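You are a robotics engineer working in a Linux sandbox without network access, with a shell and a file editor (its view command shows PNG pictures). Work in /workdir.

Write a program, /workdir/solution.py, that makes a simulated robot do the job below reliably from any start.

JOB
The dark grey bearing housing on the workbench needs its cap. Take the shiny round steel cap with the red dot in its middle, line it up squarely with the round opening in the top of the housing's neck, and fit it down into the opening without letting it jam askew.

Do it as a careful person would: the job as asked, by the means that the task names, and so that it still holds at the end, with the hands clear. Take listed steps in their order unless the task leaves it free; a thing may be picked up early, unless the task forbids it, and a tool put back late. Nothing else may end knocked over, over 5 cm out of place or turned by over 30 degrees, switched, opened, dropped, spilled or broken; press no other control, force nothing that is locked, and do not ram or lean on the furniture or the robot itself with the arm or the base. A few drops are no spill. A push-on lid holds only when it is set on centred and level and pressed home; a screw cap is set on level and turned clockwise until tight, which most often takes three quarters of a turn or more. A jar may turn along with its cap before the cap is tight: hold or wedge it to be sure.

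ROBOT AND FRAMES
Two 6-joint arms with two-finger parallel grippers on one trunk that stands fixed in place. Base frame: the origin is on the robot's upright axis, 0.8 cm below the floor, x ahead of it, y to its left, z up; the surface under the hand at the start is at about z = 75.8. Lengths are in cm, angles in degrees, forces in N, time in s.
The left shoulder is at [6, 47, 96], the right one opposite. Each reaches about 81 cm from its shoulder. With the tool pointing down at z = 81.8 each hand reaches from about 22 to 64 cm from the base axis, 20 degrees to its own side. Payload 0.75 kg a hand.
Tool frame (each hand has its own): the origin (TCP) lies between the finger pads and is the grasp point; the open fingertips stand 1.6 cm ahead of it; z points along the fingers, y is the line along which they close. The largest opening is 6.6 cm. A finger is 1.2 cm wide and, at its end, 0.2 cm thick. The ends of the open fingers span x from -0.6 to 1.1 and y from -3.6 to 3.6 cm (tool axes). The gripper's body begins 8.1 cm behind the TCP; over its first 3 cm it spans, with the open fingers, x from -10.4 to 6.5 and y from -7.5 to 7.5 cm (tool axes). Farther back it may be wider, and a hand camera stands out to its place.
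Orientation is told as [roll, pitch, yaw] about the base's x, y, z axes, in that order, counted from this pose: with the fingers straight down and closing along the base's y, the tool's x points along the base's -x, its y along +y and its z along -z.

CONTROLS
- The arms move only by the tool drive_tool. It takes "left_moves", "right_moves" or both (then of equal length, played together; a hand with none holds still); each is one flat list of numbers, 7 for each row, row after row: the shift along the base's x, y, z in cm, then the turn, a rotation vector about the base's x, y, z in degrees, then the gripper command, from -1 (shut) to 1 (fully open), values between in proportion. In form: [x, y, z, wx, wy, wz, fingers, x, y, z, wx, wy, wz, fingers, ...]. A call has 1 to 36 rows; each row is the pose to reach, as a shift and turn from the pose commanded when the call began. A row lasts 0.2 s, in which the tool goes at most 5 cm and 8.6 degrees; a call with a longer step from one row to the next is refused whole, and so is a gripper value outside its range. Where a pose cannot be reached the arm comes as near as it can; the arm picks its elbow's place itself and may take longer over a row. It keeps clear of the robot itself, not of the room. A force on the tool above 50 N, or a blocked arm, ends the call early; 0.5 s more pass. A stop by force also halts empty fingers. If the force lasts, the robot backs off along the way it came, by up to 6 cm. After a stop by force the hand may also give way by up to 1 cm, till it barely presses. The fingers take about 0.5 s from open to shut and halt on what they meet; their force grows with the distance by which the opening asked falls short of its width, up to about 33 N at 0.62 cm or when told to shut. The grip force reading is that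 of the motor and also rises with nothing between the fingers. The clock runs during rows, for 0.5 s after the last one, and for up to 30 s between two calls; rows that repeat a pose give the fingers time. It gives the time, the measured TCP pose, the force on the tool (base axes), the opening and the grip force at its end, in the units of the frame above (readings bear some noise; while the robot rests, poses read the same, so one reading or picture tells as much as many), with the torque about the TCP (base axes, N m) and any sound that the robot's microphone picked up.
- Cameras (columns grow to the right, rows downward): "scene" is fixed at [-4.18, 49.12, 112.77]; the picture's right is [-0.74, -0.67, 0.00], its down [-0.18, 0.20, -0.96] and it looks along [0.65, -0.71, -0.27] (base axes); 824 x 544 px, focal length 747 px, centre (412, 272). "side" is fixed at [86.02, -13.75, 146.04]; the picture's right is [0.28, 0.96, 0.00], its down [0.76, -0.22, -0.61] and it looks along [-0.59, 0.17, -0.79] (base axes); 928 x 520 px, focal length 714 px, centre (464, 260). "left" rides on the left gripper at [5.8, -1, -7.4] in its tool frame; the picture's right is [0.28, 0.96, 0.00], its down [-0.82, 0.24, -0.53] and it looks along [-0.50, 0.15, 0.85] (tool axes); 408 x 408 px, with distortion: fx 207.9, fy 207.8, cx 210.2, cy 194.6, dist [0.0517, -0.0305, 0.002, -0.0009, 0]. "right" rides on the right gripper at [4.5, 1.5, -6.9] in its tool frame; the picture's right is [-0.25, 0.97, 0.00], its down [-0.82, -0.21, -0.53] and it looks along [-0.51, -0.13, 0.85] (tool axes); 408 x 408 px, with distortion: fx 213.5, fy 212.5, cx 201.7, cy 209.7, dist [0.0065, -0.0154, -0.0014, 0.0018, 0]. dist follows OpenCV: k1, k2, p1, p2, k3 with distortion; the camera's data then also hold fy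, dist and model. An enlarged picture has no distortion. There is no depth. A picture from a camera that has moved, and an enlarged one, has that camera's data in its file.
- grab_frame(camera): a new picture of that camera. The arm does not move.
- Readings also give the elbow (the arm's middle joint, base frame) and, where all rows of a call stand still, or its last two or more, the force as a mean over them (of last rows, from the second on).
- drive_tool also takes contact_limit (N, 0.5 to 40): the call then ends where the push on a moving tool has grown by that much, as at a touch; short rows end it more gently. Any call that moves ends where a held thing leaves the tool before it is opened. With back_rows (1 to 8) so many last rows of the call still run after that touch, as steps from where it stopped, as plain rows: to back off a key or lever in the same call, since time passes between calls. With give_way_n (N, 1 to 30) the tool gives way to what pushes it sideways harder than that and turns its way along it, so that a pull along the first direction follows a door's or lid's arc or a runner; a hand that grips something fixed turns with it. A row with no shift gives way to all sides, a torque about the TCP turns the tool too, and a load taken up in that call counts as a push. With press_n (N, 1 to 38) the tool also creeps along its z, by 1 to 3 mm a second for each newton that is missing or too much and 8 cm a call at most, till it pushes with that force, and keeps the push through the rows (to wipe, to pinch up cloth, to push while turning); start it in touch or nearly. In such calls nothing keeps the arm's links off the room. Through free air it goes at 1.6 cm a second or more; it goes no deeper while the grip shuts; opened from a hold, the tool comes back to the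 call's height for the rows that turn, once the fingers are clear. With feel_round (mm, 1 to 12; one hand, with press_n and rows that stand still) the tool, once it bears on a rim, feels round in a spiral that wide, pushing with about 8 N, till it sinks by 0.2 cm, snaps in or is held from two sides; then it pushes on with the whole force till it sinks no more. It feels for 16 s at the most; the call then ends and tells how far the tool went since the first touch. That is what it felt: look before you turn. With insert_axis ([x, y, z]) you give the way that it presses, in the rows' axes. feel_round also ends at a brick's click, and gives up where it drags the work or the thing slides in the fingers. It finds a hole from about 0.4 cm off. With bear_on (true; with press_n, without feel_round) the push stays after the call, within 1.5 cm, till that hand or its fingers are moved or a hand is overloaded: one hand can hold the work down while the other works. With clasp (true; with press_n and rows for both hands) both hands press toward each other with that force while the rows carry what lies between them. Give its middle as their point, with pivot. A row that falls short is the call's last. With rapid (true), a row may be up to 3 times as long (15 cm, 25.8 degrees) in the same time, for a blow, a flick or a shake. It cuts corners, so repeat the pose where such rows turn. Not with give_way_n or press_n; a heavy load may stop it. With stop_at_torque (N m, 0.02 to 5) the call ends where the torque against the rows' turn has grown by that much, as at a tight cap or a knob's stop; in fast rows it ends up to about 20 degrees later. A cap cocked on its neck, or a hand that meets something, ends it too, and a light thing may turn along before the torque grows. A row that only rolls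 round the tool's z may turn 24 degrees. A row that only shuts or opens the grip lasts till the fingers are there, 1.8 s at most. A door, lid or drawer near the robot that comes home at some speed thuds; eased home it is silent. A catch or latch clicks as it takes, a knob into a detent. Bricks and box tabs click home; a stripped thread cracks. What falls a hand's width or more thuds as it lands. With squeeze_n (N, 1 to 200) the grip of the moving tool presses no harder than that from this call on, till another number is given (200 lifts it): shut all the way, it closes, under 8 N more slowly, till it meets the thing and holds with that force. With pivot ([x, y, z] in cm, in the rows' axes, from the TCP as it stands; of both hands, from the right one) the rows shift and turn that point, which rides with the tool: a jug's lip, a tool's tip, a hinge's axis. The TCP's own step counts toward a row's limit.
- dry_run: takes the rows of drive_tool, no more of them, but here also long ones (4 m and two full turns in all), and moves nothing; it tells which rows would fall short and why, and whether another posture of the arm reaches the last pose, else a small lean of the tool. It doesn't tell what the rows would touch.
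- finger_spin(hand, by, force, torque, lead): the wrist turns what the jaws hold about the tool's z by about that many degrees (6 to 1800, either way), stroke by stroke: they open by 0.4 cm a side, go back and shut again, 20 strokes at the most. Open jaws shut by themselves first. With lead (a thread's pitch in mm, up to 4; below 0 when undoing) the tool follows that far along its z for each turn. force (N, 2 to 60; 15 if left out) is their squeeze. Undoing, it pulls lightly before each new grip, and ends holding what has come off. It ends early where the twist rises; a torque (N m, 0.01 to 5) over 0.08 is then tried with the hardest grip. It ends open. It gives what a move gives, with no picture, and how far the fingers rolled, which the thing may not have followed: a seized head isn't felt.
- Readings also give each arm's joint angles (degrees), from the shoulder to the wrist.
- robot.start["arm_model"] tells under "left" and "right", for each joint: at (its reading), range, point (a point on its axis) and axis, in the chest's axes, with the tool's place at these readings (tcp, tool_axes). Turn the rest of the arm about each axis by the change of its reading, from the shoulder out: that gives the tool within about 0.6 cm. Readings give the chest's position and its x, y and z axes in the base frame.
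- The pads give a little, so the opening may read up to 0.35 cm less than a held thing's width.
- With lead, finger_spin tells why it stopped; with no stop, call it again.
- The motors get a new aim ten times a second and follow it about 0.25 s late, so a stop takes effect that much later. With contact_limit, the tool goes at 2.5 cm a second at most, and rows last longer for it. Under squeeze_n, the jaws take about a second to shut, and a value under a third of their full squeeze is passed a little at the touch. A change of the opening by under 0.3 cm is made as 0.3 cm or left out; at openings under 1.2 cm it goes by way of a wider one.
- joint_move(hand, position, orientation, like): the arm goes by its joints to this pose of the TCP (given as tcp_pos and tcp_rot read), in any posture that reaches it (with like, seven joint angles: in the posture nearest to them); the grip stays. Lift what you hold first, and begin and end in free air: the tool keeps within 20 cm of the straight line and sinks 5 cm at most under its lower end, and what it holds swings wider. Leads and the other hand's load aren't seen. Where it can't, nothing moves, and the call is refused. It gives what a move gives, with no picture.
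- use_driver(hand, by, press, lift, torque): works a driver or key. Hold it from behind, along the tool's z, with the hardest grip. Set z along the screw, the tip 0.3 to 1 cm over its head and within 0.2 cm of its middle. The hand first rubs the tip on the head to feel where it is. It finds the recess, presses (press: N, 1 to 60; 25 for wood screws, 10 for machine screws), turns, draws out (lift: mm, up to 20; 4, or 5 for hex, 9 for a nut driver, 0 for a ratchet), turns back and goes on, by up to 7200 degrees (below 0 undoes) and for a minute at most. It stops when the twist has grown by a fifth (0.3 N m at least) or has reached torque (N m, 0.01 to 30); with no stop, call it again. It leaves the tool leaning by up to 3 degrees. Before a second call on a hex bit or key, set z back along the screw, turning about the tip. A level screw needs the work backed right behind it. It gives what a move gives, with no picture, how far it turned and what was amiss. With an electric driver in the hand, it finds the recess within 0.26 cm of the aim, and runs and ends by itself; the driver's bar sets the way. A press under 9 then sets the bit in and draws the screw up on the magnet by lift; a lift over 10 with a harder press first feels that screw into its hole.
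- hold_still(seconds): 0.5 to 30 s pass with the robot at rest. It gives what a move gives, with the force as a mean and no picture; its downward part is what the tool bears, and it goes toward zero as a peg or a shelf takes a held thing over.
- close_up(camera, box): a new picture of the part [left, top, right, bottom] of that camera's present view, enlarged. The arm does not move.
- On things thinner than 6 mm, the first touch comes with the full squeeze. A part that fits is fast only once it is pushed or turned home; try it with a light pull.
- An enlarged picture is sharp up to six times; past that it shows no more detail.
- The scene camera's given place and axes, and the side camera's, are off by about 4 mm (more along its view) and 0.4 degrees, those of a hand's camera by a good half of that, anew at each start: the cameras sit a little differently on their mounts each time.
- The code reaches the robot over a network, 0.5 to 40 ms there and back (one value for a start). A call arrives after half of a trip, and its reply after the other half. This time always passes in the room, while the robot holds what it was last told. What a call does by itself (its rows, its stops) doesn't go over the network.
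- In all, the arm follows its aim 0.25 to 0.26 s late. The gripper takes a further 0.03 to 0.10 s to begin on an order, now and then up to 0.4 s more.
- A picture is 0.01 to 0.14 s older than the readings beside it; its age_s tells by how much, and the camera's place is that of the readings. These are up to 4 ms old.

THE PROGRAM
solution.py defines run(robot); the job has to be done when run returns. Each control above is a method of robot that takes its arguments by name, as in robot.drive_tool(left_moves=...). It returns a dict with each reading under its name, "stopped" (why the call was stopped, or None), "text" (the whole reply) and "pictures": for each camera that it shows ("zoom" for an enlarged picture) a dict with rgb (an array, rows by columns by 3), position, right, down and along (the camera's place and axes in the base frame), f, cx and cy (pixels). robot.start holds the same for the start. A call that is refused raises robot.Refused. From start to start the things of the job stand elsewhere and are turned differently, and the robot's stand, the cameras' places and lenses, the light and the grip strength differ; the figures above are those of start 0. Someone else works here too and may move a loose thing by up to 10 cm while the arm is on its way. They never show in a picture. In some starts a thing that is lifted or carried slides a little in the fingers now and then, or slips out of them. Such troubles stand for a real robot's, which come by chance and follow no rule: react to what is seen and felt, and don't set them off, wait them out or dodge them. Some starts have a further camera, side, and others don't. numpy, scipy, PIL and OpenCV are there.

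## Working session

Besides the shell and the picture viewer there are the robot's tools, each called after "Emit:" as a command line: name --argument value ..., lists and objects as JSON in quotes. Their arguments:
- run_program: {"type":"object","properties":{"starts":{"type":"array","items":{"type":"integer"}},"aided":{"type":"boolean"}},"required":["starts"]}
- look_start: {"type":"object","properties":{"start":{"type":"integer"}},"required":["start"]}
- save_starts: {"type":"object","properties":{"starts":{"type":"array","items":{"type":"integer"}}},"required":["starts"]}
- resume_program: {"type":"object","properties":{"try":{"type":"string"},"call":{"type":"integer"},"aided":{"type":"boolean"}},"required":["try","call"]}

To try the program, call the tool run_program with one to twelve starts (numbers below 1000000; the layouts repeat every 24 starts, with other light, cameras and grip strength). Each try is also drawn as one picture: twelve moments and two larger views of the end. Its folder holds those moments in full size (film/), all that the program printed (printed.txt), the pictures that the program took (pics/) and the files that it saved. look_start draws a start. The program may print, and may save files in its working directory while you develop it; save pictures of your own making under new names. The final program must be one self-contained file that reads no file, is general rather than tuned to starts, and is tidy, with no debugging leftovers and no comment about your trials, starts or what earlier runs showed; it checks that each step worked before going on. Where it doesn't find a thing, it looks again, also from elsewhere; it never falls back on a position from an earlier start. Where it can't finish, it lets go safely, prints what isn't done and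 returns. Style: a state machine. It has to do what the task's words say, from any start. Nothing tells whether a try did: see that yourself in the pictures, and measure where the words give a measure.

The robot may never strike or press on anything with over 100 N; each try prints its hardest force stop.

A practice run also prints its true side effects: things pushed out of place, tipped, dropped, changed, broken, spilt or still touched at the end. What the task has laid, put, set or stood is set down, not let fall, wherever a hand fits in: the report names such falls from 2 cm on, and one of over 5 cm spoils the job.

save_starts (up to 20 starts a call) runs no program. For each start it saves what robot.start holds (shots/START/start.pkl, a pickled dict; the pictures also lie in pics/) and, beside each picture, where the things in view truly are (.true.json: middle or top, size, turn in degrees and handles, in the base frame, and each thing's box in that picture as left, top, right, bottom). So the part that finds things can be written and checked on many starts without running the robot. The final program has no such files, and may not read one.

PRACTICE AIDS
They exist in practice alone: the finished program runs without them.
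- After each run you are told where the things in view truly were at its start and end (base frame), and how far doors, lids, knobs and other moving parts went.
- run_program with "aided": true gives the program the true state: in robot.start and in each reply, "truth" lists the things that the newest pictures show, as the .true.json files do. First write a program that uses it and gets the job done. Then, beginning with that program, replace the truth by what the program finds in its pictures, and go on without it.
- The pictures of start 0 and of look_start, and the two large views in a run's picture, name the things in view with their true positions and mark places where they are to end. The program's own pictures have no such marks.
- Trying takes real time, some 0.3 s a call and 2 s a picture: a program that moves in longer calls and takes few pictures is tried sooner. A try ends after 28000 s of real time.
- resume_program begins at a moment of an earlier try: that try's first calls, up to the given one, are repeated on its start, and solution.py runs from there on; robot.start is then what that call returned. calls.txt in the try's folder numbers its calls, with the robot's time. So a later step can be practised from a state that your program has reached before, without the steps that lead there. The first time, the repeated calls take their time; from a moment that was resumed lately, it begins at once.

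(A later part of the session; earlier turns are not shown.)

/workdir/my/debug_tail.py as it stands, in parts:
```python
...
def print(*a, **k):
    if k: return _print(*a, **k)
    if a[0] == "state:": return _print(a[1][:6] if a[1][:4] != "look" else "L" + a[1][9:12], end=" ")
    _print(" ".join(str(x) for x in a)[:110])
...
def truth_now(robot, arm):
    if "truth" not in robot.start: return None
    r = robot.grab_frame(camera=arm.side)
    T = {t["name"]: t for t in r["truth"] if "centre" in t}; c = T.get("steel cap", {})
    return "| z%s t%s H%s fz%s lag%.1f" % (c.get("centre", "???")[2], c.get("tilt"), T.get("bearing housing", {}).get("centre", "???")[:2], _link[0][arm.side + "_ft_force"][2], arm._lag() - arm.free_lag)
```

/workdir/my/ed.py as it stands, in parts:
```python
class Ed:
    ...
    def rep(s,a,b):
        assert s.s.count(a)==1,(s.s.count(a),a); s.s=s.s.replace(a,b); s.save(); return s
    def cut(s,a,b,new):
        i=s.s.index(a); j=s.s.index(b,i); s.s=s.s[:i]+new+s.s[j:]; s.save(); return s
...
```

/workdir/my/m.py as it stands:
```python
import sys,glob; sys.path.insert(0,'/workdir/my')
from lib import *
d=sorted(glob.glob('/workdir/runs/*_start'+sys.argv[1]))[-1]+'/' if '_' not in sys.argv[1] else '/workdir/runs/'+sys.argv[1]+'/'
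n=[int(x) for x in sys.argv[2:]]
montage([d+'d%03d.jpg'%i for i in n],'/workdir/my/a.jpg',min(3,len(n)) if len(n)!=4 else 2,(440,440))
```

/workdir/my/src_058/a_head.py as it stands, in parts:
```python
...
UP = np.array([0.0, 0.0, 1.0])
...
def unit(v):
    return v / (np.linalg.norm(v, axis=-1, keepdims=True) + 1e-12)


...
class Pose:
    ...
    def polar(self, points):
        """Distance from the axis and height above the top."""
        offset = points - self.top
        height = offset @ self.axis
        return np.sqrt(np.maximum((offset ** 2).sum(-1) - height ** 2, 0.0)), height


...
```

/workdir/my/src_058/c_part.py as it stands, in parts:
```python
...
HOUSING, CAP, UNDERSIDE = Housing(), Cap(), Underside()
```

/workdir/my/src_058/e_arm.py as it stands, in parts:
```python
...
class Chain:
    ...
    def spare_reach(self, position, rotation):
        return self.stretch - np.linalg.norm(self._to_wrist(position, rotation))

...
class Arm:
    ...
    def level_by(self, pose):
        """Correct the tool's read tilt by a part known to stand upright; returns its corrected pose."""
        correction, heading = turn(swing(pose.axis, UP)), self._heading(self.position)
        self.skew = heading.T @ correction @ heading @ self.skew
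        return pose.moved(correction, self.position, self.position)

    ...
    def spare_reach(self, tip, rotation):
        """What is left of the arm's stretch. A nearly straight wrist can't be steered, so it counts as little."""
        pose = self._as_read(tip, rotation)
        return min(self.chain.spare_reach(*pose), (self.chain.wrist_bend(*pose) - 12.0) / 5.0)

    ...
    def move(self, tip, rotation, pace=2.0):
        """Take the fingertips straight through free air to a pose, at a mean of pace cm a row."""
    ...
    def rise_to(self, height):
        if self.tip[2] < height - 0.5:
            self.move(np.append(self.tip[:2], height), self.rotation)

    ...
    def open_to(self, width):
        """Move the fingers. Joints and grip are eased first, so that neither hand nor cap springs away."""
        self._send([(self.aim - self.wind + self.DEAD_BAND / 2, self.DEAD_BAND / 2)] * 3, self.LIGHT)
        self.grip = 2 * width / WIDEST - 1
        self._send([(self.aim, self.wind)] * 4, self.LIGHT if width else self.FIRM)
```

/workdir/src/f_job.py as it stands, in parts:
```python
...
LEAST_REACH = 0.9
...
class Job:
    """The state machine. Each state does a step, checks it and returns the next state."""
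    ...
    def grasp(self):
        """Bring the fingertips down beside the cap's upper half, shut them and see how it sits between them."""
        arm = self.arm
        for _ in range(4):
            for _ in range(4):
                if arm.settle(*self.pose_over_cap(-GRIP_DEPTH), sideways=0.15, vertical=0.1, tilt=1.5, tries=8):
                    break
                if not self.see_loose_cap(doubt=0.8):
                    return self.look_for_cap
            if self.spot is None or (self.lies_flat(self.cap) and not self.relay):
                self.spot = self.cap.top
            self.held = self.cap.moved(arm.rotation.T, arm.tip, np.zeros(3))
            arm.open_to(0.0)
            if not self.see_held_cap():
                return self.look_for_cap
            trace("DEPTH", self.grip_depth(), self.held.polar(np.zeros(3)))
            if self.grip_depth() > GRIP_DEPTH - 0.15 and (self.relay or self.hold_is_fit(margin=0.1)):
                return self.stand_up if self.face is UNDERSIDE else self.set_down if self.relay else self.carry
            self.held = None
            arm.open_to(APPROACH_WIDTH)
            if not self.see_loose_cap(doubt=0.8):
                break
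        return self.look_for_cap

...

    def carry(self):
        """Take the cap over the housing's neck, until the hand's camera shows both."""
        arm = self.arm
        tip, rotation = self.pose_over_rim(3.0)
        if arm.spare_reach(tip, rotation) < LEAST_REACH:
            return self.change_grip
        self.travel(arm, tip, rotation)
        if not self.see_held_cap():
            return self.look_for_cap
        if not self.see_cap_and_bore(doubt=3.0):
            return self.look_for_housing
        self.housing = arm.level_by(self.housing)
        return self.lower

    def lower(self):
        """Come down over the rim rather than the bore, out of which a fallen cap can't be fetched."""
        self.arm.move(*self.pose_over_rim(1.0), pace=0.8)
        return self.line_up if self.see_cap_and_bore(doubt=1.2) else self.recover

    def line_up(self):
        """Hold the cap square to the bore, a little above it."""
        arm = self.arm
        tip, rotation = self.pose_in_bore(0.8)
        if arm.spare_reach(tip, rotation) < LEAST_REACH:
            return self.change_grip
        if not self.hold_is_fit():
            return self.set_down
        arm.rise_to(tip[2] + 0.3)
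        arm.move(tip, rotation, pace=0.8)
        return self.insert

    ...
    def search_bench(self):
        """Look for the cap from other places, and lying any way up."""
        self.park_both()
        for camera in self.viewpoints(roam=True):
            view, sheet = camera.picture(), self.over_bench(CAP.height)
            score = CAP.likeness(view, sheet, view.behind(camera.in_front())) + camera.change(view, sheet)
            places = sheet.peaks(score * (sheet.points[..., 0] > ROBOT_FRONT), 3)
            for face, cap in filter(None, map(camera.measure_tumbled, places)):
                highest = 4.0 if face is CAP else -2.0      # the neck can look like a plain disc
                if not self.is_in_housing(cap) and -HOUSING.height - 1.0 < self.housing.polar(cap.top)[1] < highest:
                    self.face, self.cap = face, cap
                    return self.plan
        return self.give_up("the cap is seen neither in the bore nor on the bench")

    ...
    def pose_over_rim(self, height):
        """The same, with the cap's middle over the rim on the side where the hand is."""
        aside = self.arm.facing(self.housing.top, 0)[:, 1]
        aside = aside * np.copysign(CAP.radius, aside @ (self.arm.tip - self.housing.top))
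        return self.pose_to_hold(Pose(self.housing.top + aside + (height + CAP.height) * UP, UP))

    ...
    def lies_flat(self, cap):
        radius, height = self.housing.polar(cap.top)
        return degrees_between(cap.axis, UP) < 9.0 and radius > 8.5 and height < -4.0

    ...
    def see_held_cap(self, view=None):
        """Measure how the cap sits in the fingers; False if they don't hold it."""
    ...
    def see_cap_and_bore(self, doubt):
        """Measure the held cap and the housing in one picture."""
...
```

Emit:
run_program --starts '[150,151,152,139,143,127]' --aided true

```text
start 150: the program ran to its end; ended at 725 s after 217 calls; force stops 0; side effects: none; picture: runs/059_start150/film.png
truly, at the start (base frame, cm): steel cap middle [54.0, -11.4, 75.3], turned 95.0 degrees; bearing housing middle [48.4, 9.0, 78.3], turned 95.0 degrees
truly, at the end (base frame, cm): steel cap middle [19.6, -5.5, 5.2], turned -136.0 degrees; bearing housing middle [48.4, 9.0, 78.3], turned 95.0 degrees; steel hammer middle [58.1, 38.4, 76.3], turned 137.0 degrees; bent washer middle [61.2, 27.0, 75.0], turned 91.0 degrees; bent washer's raised half middle [61.2, 25.6, 75.0], turned to 0.0 degrees (shut 0.0, open 30.0)
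truly, parts that move: bent washer's raised half turns from 0 (shut) to 30 (open) degrees: 0 at the start, 0 to 0 on the way, 0 at the end; combination pliers handle turns from 0 (shut) to 32 (open) degrees: 0 at the start, 0 to 0 on the way, 0 at the end
survey plan choose approa Lcap survey plan choose approa grasp set_do interrupted: stopped in row 4 (right hand): the held thing left the tool; the commanded pose is now the measur
recove Lcap survey plan choose approa grasp set_do interrupted: stopped in row 4 (right hand): the held thing left the tool; the commanded pose is now the measur
recove Lcap survey plan choose approa grasp set_do plan approa grasp carry lower DROP 2.6 3.2
| z15.9 t95 H[48.4, 9.0] fz-1.7 lag0.0
recove Lcap survey inspec search NOT DONE: the cap is seen neither in the bore nor on the bench.

start 151: the program ran to its end; ended at 626 s after 112 calls; force stops 0; side effects: none; picture: runs/059_start151/film.png
truly, at the start (base frame, cm): 
truly, at the end (base frame, cm): 
truly, parts that move: combination pliers handle turns from 0 (shut) to 32 (open) degrees: 0 at the start, 0 to 0 on the way, 0 at the end; bent washer's raised half turns from 0 (shut) to 30 (open) degrees: 0 at the start, 0 to 0 on the way, 0 at the end
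survey plan approa grasp carry lower DROP 1.8 4.3
| z? tNone H?? fz0.8 lag-0.1
recove Lcap survey inspec search NOT DONE: the cap is seen neither in the bore nor on the bench.

start 152: the program ran to its end; ended at 140 s after 127 calls; force stops 0; side effects: none; picture: runs/059_start152/film.png
truly, at the start (base frame, cm): steel cap middle [45.1, -12.2, 75.0], turned 94.0 degrees; bearing housing bore top [42.9, 8.1, 75.9], turned 88.0 degrees; bearing housing middle [42.9, 8.1, 78.0], turned 88.0 degrees; combination pliers middle [55.6, 3.0, 75.1], turned 84.0 degrees; combination pliers handle middle [57.4, 2.9, 75.1], turned to 0.0 degrees (shut 0.0, open 32.0); bent washer's raised half middle [62.9, 23.5, 74.6], turned to 0.0 degrees (shut 0.0, open 30.0); bent washer middle [63.0, 24.9, 74.6], turned 88.0 degrees
truly, at the end (base frame, cm): steel cap middle [42.9, 8.1, 76.6], turned -154.0 degrees; bearing housing bore top [42.9, 8.1, 75.9], turned 88.0 degrees; bearing housing middle [42.9, 8.1, 78.0], turned 88.0 degrees; long screwdriver middle [51.2, -39.2, 75.4], turned 96.0 degrees; steel hammer middle [52.7, 35.9, 75.7], turned 50.0 degrees; bent washer middle [63.0, 24.9, 74.6], turned 88.0 degrees; bent washer's raised half middle [62.9, 23.5, 74.6], turned to 0.0 degrees (shut 0.0, open 30.0)
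truly, parts that move: combination pliers handle turns from 0 (shut) to 32 (open) degrees: 0 at the start, 0 to 0 on the way, 0 at the end; bent washer's raised half turns from 0 (shut) to 30 (open) degrees: 0 at the start, 0 to 0 on the way, 0 at the end
survey plan choose approa grasp set_do plan approa grasp carry lower DROP 1.2 3.9
| z82.2 t0 H[42.9, 8.1] fz-4.4 lag-0.0
recove Lcap survey plan approa grasp carry lower line_u insert releas inspec Done: the cap lies level at the bottom of the bore.

start 139: the program ran to its end; ended at 226 s after 233 calls; force stops 0; side effects: none; picture: runs/059_start139/film.png
truly, at the start (base frame, cm): steel cap middle [52.4, -3.2, 76.2], turned 89.0 degrees; bearing housing middle [51.1, 16.8, 79.2], turned 93.0 degrees
truly, at the end (base frame, cm): steel cap middle [51.1, 16.8, 77.8], turned 132.0 degrees; bearing housing bore top [51.1, 16.8, 77.2], turned 93.0 degrees; bearing housing middle [51.1, 16.8, 79.2], turned 93.0 degrees; steel hammer middle [61.1, 37.5, 77.2], turned 84.0 degrees
truly, parts that move: combination pliers handle turns from 0 (shut) to 32 (open) degrees: 0 at the start, 0 to 0 on the way, 0 at the end; bent washer's raised half turns from 0 (shut) to 30 (open) degrees: 0 at the start, 0 to 0 on the way, 0 at the end; scrap scale tare button slides from 0 (shut) to 2 (open) mm: -0 at the start, -0 to -0 on the way, -0 at the end
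survey plan choose approa Lcap survey plan choose approa grasp set_do interrupted: stopped in row 8 (right hand): the held thing left the tool; the commanded pose is now the measur
recove Lcap survey plan approa grasp carry lower DROP 2.2 4.0
| z83.4 t0 H[51.1, 16.8] fz-1.7 lag-0.1
recove Lcap survey plan choose approa grasp set_do plan approa grasp carry lower line_u insert interrupted: stopped in row 1 (left hand): the held thing left the tool; the commanded pose is now the measure
recove Lcap survey inspec Done: the cap lies level at the bottom of the bore.

start 143: the program ran to its end; ended at 215 s after 195 calls; force stops 0; side effects: none; picture: runs/059_start143/film.png
truly, at the start (base frame, cm): steel cap middle [51.1, -15.5, 76.1], turned 95.0 degrees; bearing housing middle [49.1, 4.1, 79.1], turned 89.0 degrees; combination pliers middle [61.9, -1.6, 76.3], turned 96.0 degrees; steel hammer middle [51.6, 26.4, 77.1], turned 106.0 degrees; combination pliers handle middle [63.7, -1.2, 76.3], turned to 0.0 degrees (shut 0.0, open 32.0)
truly, at the end (base frame, cm): steel cap middle [49.1, 4.2, 77.7], turned 130.0 degrees; bearing housing bore top [49.1, 4.1, 77.1], turned 89.0 degrees; steel hammer middle [51.6, 26.4, 77.1], turned 106.0 degrees; bearing housing middle [49.1, 4.1, 79.1], turned 89.0 degrees
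truly, parts that move: combination pliers handle turns from 0 (shut) to 32 (open) degrees: 0 at the start, 0 to 0 on the way, 0 at the end; bent washer's raised half turns from 0 (shut) to 30 (open) degrees: 0 at the start, 0 to 0 on the way, 0 at the end
survey plan choose approa Lcap survey plan choose approa grasp set_do plan approa grasp carry lower DROP 1.7 4.3
| z83.3 t0 H[49.1, 4.1] fz1.1 lag-0.1
recove Lcap survey plan choose approa grasp set_do plan approa grasp carry lower line_u insert releas inspec Done: the cap lies level at the bottom of the bore.

start 127: the program ran to its end; ended at 156 s after 155 calls; force stops 0; side effects: none; picture: runs/059_start127/film.png
truly, at the start (base frame, cm): 
truly, at the end (base frame, cm): 
survey plan approa Lcap survey plan approa grasp carry lower DROP 2.0 4.3
| z? tNone H?? fz-0.9 lag-0.0
recove Lcap survey plan choose approa grasp set_do plan approa grasp carry lower line_u insert releas inspec Done: the cap lies level at the bottom of the bore.
```

```bash
cd /workdir && grep -E "STATE|measure|BORE|tumbled" runs/059_start151/log.txt | sed -n '/STATE recover/,$p' | cut -c1-150 | awk '{n=split($0,a,"s0\\."); if ($0 ~ /STATE/ || (n>1 && substr(a[n],1,2)+0>=35)) print}' | head -30; python3 -c "
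import cv2; m=cv2.imread('runs/059_start151/film.png'); print(m.shape); h=m.shape[0]; cv2.imwrite('my/a.jpg',cv2.resize(m[int(h*.6):],None,fx=.8,fy=.8))"
```

```text
29.2 STATE recover 
30.8 STATE look_for_cap 
33.2 STATE survey 
33.2 measure side housing P([39.   16.42 83.14] [-0.001 -0.     1.   ] s0.81) #13
33.2 STATE inspect 
41.9 STATE search_bench 
49.9 tumbled side underside [35.75 19.   76.48] [36.11 18.76 76.48] P([37.66 17.5  79.66] [-0.16   0.123  0.979] s0.50) 51.37 #36
49.9 tumbled scene underside [40.   -3.   76.48] [33.57 11.81 76.48] P([34.41 11.38 77.08] [ 0.669 -0.43   0.607] s0.47) 81.24 #40
49.9 tumbled scene underside [33.75 41.25 76.48] [34.58 38.89 76.48] P([38.08 16.92 83.2 ] [-0.02  -0.007  1.   ] s0.46) 95.09 #42
49.9 tumbled scene underside [36.75 29.75 76.48] [36.86 31.96 76.48] P([37.95 21.78 79.94] [-0.085  0.278  0.957] s0.55) 108.39 #44
49.9 tumbled left underside [67.25  3.   76.48] [66.76  5.9  76.48] P([62.09  8.98 81.87] [-0.758  0.354  0.547] s0.36) 137.12 #48
49.9 tumbled left underside [44.   13.25 76.48] [42.57 13.61 76.48] P([39.68 16.53 82.47] [-0.708  0.701  0.079] s0.71) 154.91 #50
49.9 tumbled right underside [68.75 -9.5  76.48] [ 72.98 -11.97  76.48] P([ 72.56 -12.08  77.96] [-0.079  0.486  0.871] s0.36) 169.71 #52
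49.9 tumbled right underside [ 63.5  -31.    76.48] [ 64.31 -31.44  76.48] P([ 55.69 -31.41  83.17] [-0.967  0.014 -0.255] s0.36) 185.67 #54
49.9 tumbled side underside [35.75 19.   76.48] [36.11 18.75 76.48] P([37.8  17.37 79.89] [-0.164  0.124  0.979] s0.51) 233.73 #60
49.9 tumbled scene underside [40.   -3.   76.48] [42.13 15.63 76.48] P([42.53 11.97 77.11] [-0.498 -0.671  0.549] s0.41) 264.38 #64
49.9 tumbled scene underside [33.75 41.25 76.48] [34.17 39.36 76.48] P([38.4  15.1  83.71] [-0.021 -0.001  1.   ] s0.47) 277.79 #66
49.9 tumbled scene cap [36.75 29.75 76.48] [33.37 32.91 76.48] P([38.36 16.16 81.53] [-0.037  0.282  0.959] s0.40) 287.27 #67
49.9 tumbled scene underside [36.75 29.75 76.48] [33.37 32.91 76.48] P([35.95 30.02 77.59] [0.025 0.162 0.986] s0.38) 291.42 #68
328.5 tumbled left underside [41.75 17.5  76.48] [41.77 17.28 76.48] P([39.27 16.53 80.11] [-0.946 -0.324 -0.006] s0.44) 309.14 #70
328.5 tumbled left underside [44.   17.   76.48] [41.78 17.26 76.48] P([37.89 16.48 81.99] [-0.975 -0.221  0.013] s0.61) 326.93 #72
380.8 tumbled left underside [38.75 17.   76.48] [39.21 16.92 76.48] P([38.31 15.27 80.69] [-0.528 -0.723  0.445] s0.56) 361.84 #76
380.8 tumbled left underside [ 74.75 -10.75  76.48] [ 75.2  -10.75  76.48] P([ 73.75 -10.32  77.78] [-0.519 -0.08   0.851] s0.46) 375.57 #78
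380.8 tumbled left cap [ 65.   -33.5   76.48] [ 63.58 -28.6   76.48] P([ 76.93 -44.57  67.15] [ 0.005 -0.569  0.822] s0.36) 385.94 #79
380.8 tumbled left underside [ 65.   -33.5   76.48] [ 63.58 -28.6   76.48] P([ 62.22 -27.96  77.72] [-0.226 -0.493  0.841] s0.35) 390.53 #80
432.8 tumbled left underside [66.75  4.5  76.48] [67.58  3.84 76.48] P([71.93  3.89 74.62] [0.127 0.889 0.44 ] s0.37) 421.09 #84
432.8 tumbled left underside [66.75  2.   76.48] [67.58  3.83 76.48] P([68.84  5.57 77.54] [0.13  0.867 0.482] s0.36) 436.93 #86
485.3 tumbled right underside [60.75 29.   76.48] [63.55 26.19 76.48] P([62.18 24.06 78.53] [ 0.289 -0.366  0.884] s0.37) 450.29 #88
485.3 tumbled right underside [43.   24.25 76.48] [40.88 22.73 76.48] P([37.97 17.88 80.96] [0.045 0.17  0.984] s0.52) 465.52 #90
533.5 tumbled right underside [70.75  4.25 76.48] [68.57  6.78 76.48] P([65.82  6.01 78.95] [0.12  0.49  0.863] s0.40) 497.17 #94
(1000, 1280, 3)
```

View /workdir/my/a.jpg

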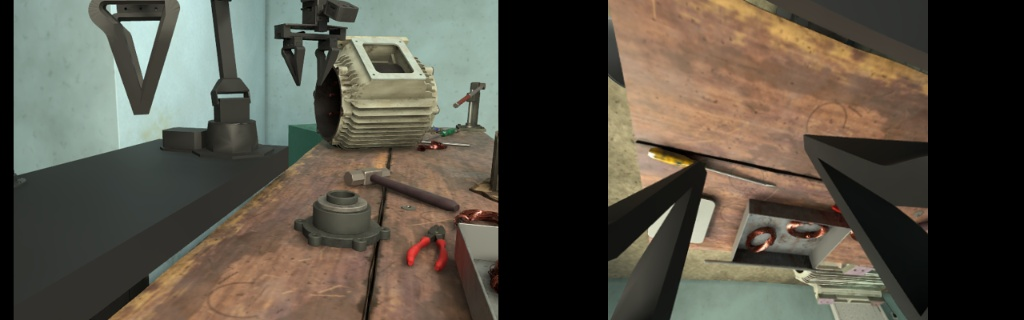

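```bash
cd /workdir && grep -E "BORE|held|bore P" runs/059_start151/log.txt | cut -c1-150; n=$(grep BORE runs/059_start151/log.txt | sed 's/.*#//'); python3 my/m.py 059_start151 12 13 $n
```

```text
20.2 held P([41.28 -3.33 76.87] [0.006 0.005 1.   ] s0.88) P([-0.22  0.02 -0.47] [-0.151  0.006 -0.988] s0.88) 3.84 #9
25.6 held P([38.19 14.42 88.43] [-0.008  0.019  1.   ] s0.87) P([-0.22  0.02 -0.47] [-0.151  0.007 -0.989] s0.87) 3.84 #10
25.6 held P([38.2  14.41 88.41] [-0.012  0.021  1.   ] s0.77) P([-0.23  0.03 -0.45] [-0.147  0.005 -0.989] s0.77) 3.84 #11
25.6 bore P([39.17 15.96 82.89] [ 0.007 -0.004  1.   ] s0.54) #12
41.9 BORE P([39.01 15.34 78.95] [-0.341 -0.549  0.763] s0.26) | z? tNone H?? fz-1.0 lag-0.0 #32
```

View /workdir/my/a.jpg

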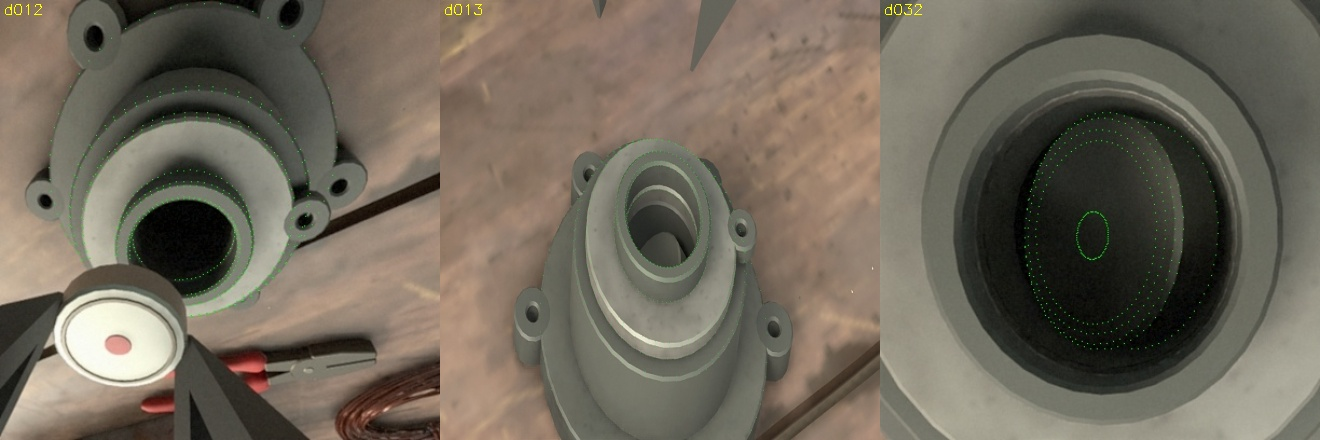

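```bash
cd /workdir && python3 - <<'E'
import glob,re,numpy as np
np.set_printoptions(precision=2,suppress=True,linewidth=160)
R=[]
v=lambda s:np.array(s.split(),float)
for f in sorted(glob.glob('runs/0[45]*/log.txt')):
    if f[5:8] in('051','052','053','054','057'): continue
    st=None;prev=None;mv=[];held=None;pick=None
    for l in open(f):
        if 'STATE' in l:
            prev,st=st,l.split()[2]; mv=[]; pick=held
        m=re.match(r'\S+ move (\w+) \[([^\]]*)\] \[([^\]]*)\]',l)
        if m: mv.append((v(m[2]),v(m[3])))
        m=re.match(r'\S+ held P\(\[([^\]]*)\]',l)
        if m: held=v(m[1])
        m=re.match(r'\S+ bore P\(\[([^\]]*)\]',l)
        if m and st=='carry' and prev=='grasp' and len(mv)==2:
            b=v(m[1]); R.append([held[2]-1.2-b[2],mv[0][1][2],mv[1][1][2],np.linalg.norm((held-b)[:2]),pick[2]+6-b[2],mv[0][0][2]-mv[1][0][2]])
R=np.array(R);print(len(R),'gap riseErr moveErr off pickPred dz');print(np.percentile(R,[0,5,25,50,75,95,100],axis=0))
E
```

```text
58 gap riseErr moveErr off pickPred dz
[[ 1.52 -0.95 -1.57  0.07 -0.17 -0.39]
 [ 2.52 -0.7  -0.63  0.21 -0.13 -0.36]
 [ 3.2  -0.48 -0.05  0.64 -0.06 -0.26]
 [ 3.76 -0.31  0.36  0.94 -0.02 -0.2 ]
 [ 4.22 -0.16  0.68  1.24  0.03 -0.14]
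 [ 4.8   0.11  1.16  2.06  0.19 -0.05]
 [ 5.02  0.27  1.33  2.54  6.92  0.01]]
```

```bash
cd /workdir/my && python3 - <<'E'
from ed import Ed
e=Ed('f_job.py')
e.cut('    def carry(self):','    def line_up(self):','''    def carry(self):
        """Bring the cap in low over the rim, where the hand's camera shows both it and the bore."""
        arm = self.arm
        tip, rotation = self.pose_over_rim(1.3)
        if arm.spare_reach(tip, rotation) < LEAST_REACH:
            return self.change_grip
        back = (arm.tip - tip) * [1, 1, 0]
        short = tip + min(np.linalg.norm(back), 9.0) * (unit(back) + 0.22 * UP)     # a short last leg ends truer
        arm.rise_to(short[2])
        arm.move(short, rotation)
        arm.move(tip, rotation, pace=1.5)
        if not self.see_held_cap():
            return self.look_for_cap
        if not self.see_cap_and_bore(doubt=3.0):
            return self.look_for_housing
        self.housing = arm.level_by(self.housing)
        return self.line_up

''')
e.rep('''            if self.spot is None or (self.lies_flat(self.cap) and not self.relay):
''','''            if self.lies_flat(self.cap):
                self.housing.top[2] = self.cap.top[2] - CAP.height + HOUSING.height     # both stand on the bench
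            if self.spot is None or (self.lies_flat(self.cap) and not self.relay):
''')
e.rep('"the cap is seen neither in the bore nor on the bench"','"the cap is neither seen dot up in the bore nor found on the bench"')
E
cat > x_rim.py <<'E'


_lower = Job.line_up; _done = []
def line_up(self):
    if _done: return _lower(self)
    _done.append(1)
    print("DROP", "%.1f %.1f" % self.housing.polar(self.cap.top - CAP.height * UP))
    self.arm.open_to(5.0)
    print(truth_now(self.robot, self.arm))
    return self.recover
Job.line_up = line_up
Job.MOST_STEPS = 50
E
cd /workdir; python3 my/build.py x_rim.py
```

```text
1514 lines
```

Emit:
run_program --starts '[150,151,152,139,143,127]' --aided true

```text
start 150: the program ran to its end; ended at 771 s after 203 calls; force stops 0; side effects: cap silver is still touched; picture: runs/060_start150/film.png
truly, at the start (base frame, cm): steel cap middle [54.0, -11.4, 75.3], turned 95.0 degrees; bearing housing middle [48.4, 9.0, 78.3], turned 95.0 degrees
truly, at the end (base frame, cm): steel cap middle [6.5, 7.8, 16.0], turned 178.0 degrees; bearing housing middle [48.4, 9.0, 78.3], turned 95.0 degrees; steel hammer middle [58.1, 38.4, 76.3], turned 137.0 degrees; bent washer middle [61.2, 27.0, 75.0], turned 91.0 degrees; bent washer's raised half middle [61.2, 25.6, 75.0], turned to 0.0 degrees (shut 0.0, open 30.0)
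truly, parts that move: bent washer's raised half turns from 0 (shut) to 30 (open) degrees: 0 at the start, 0 to 0 on the way, 0 at the end; combination pliers handle turns from 0 (shut) to 32 (open) degrees: 0 at the start, 0 to 0 on the way, 0 at the end
survey plan choose approa Lcap survey plan choose approa grasp set_do plan approa grasp carry interrupted: stopped in row 6 (left hand): the held thing left the tool; the commanded pose is now the measure
recove Lcap survey plan approa grasp carry line_u DROP 2.6 1.4
| z16.0 t90 H[48.4, 9.0] fz1.1 lag0.0
recove Lcap survey inspec search NOT DONE: the cap is neither seen dot up in the bore nor found on the bench.

start 151: the program ran to its end; ended at 206 s after 189 calls; force stops 0; side effects: none; picture: runs/060_start151/film.png
truly, at the start (base frame, cm): 
truly, at the end (base frame, cm): 
truly, parts that move: combination pliers handle turns from 0 (shut) to 32 (open) degrees: 0 at the start, 0 to 0 on the way, 0 at the end; bent washer's raised half turns from 0 (shut) to 30 (open) degrees: 0 at the start, 0 to 0 on the way, 0 at the end
survey plan approa grasp carry line_u DROP 1.9 1.8
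| z? tNone H?? fz-2.4 lag-0.0
recove Lcap survey plan choose approa grasp set_do plan choose approa grasp set_do plan approa grasp carry line_u insert releas inspec Done: the cap lies level at the bottom of the bore.

start 152: the program ran to its end; ended at 216 s after 213 calls; force stops 0; side effects: none; picture: runs/060_start152/film.png
truly, at the start (base frame, cm): steel cap middle [45.1, -12.2, 75.0], turned 94.0 degrees; bearing housing bore top [42.9, 8.1, 75.9], turned 88.0 degrees; bearing housing middle [42.9, 8.1, 78.0], turned 88.0 degrees; combination pliers middle [55.6, 3.0, 75.1], turned 84.0 degrees; combination pliers handle middle [57.4, 2.9, 75.1], turned to 0.0 degrees (shut 0.0, open 32.0); bent washer's raised half middle [62.9, 23.5, 74.6], turned to 0.0 degrees (shut 0.0, open 30.0); bent washer middle [63.0, 24.9, 74.6], turned 88.0 degrees
truly, at the end (base frame, cm): steel cap middle [43.0, 8.1, 76.6], turned 157.0 degrees; bearing housing bore top [42.9, 8.1, 75.9], turned 88.0 degrees; bearing housing middle [42.9, 8.1, 78.0], turned 88.0 degrees; long screwdriver middle [51.2, -39.2, 75.4], turned 96.0 degrees; steel hammer middle [52.7, 35.9, 75.7], turned 50.0 degrees; bent washer middle [63.0, 24.9, 74.6], turned 88.0 degrees; bent washer's raised half middle [62.9, 23.5, 74.6], turned to 0.0 degrees (shut 0.0, open 30.0)
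truly, parts that move: combination pliers handle turns from 0 (shut) to 32 (open) degrees: 0 at the start, 0 to 0 on the way, 0 at the end; bent washer's raised half turns from 0 (shut) to 30 (open) degrees: 0 at the start, 0 to 0 on the way, 0 at the end
survey plan choose approa grasp set_do plan approa grasp carry line_u DROP 1.6 1.5
| z82.2 t0 H[42.9, 8.1] fz-3.0 lag-0.0
recove Lcap survey plan choose approa grasp set_do plan approa grasp carry line_u insert releas inspec Done: the cap lies level at the bottom of the bore.

start 139: the program ran to its end; ended at 231 s after 224 calls; force stops 0; side effects: none; picture: runs/060_start139/film.png
truly, at the start (base frame, cm): steel cap middle [52.4, -3.2, 76.2], turned 89.0 degrees; bearing housing middle [51.1, 16.8, 79.2], turned 93.0 degrees
truly, at the end (base frame, cm): steel cap middle [51.1, 16.9, 77.8], turned -166.0 degrees; bearing housing bore top [51.1, 16.9, 77.2], turned 93.0 degrees; bearing housing middle [51.1, 16.9, 79.2], turned 93.0 degrees; steel hammer middle [61.1, 37.5, 77.2], turned 84.0 degrees
truly, parts that move: combination pliers handle turns from 0 (shut) to 32 (open) degrees: 0 at the start, 0 to 0 on the way, 0 at the end; bent washer's raised half turns from 0 (shut) to 30 (open) degrees: 0 at the start, 0 to 0 on the way, 0 at the end; scrap scale tare button slides from 0 (shut) to 2 (open) mm: -0 at the start, -0 to -0 on the way, -0 at the end
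survey plan choose approa Lcap survey plan choose approa grasp set_do interrupted: stopped in row 9 (left hand): the held thing left the tool; the commanded pose is now the measure
recove Lcap survey plan approa grasp carry interrupted: stopped in row 8 (left hand): the held thing left the tool; the commanded pose is now the measure
recove Lcap survey plan approa grasp carry line_u DROP 2.2 1.8
| z83.4 t0 H[51.1, 16.8] fz-2.1 lag-0.0
recove Lcap survey plan approa grasp carry line_u insert line_u insert releas inspec Done: the cap lies level at the bottom of the bore.

start 143: the program ran to its end; ended at 255 s after 228 calls; force stops 0; side effects: none; picture: runs/060_start143/film.png
truly, at the start (base frame, cm): steel cap middle [51.1, -15.5, 76.1], turned 95.0 degrees; bearing housing middle [49.1, 4.1, 79.1], turned 89.0 degrees; combination pliers middle [61.9, -1.6, 76.3], turned 96.0 degrees; steel hammer middle [51.6, 26.4, 77.1], turned 106.0 degrees; combination pliers handle middle [63.7, -1.2, 76.3], turned to 0.0 degrees (shut 0.0, open 32.0)
truly, at the end (base frame, cm): steel cap middle [49.1, 4.1, 77.7], turned 165.0 degrees; bearing housing bore top [49.1, 4.1, 77.1], turned 89.0 degrees; steel hammer middle [51.6, 26.4, 77.1], turned 106.0 degrees; bearing housing middle [49.1, 4.1, 79.1], turned 89.0 degrees
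truly, parts that move: combination pliers handle turns from 0 (shut) to 32 (open) degrees: 0 at the start, 0 to 0 on the way, 0 at the end; bent washer's raised half turns from 0 (shut) to 30 (open) degrees: 0 at the start, 0 to 0 on the way, 0 at the end
survey plan choose approa Lcap survey plan choose approa grasp set_do plan approa grasp carry line_u DROP 2.0 1.0
| z83.3 t0 H[49.1, 4.1] fz-2.4 lag0.2
recove Lcap survey plan choose approa grasp set_do plan approa grasp carry line_u insert releas inspec Done: the cap lies level at the bottom of the bore.

start 127: the program ran to its end; ended at 190 s after 183 calls; force stops 0; side effects: none; picture: runs/060_start127/film.png
truly, at the start (base frame, cm): 
truly, at the end (base frame, cm): 
survey plan approa grasp carry interrupted: stopped in row 6 (left hand): the held thing left the tool; the commanded pose is now the measure
recove Lcap survey plan approa grasp carry line_u DROP 1.6 1.6
| z? tNone H?? fz-2.3 lag-0.0
recove Lcap survey plan choose approa grasp set_do plan approa grasp carry line_u insert releas inspec Done: the cap lies level at the bottom of the bore.
```

```bash
cd /workdir/my && python3 - <<'E'
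from ed import Ed
e=Ed('f_job.py')
e.rep('''        """The same, with the cap's middle over the rim on the side where the hand is."""
''','''        """The same, but off the axis toward the hand, so that the rim would bear a cap that slipped."""
''')
e.rep("np.copysign(CAP.radius, aside","np.copysign(0.8 * CAP.radius, aside")
E
cd /workdir && python3 my/build.py final && awk 'length>120' solution.py; grep -n "trace\|truth\|pickle\|open(" solution.py; md5sum solution.py; cp -r src my/src_061
```

```text
1441 lines
8fb5ad7a626aeaa306b2005b705d0f4e  solution.py
```

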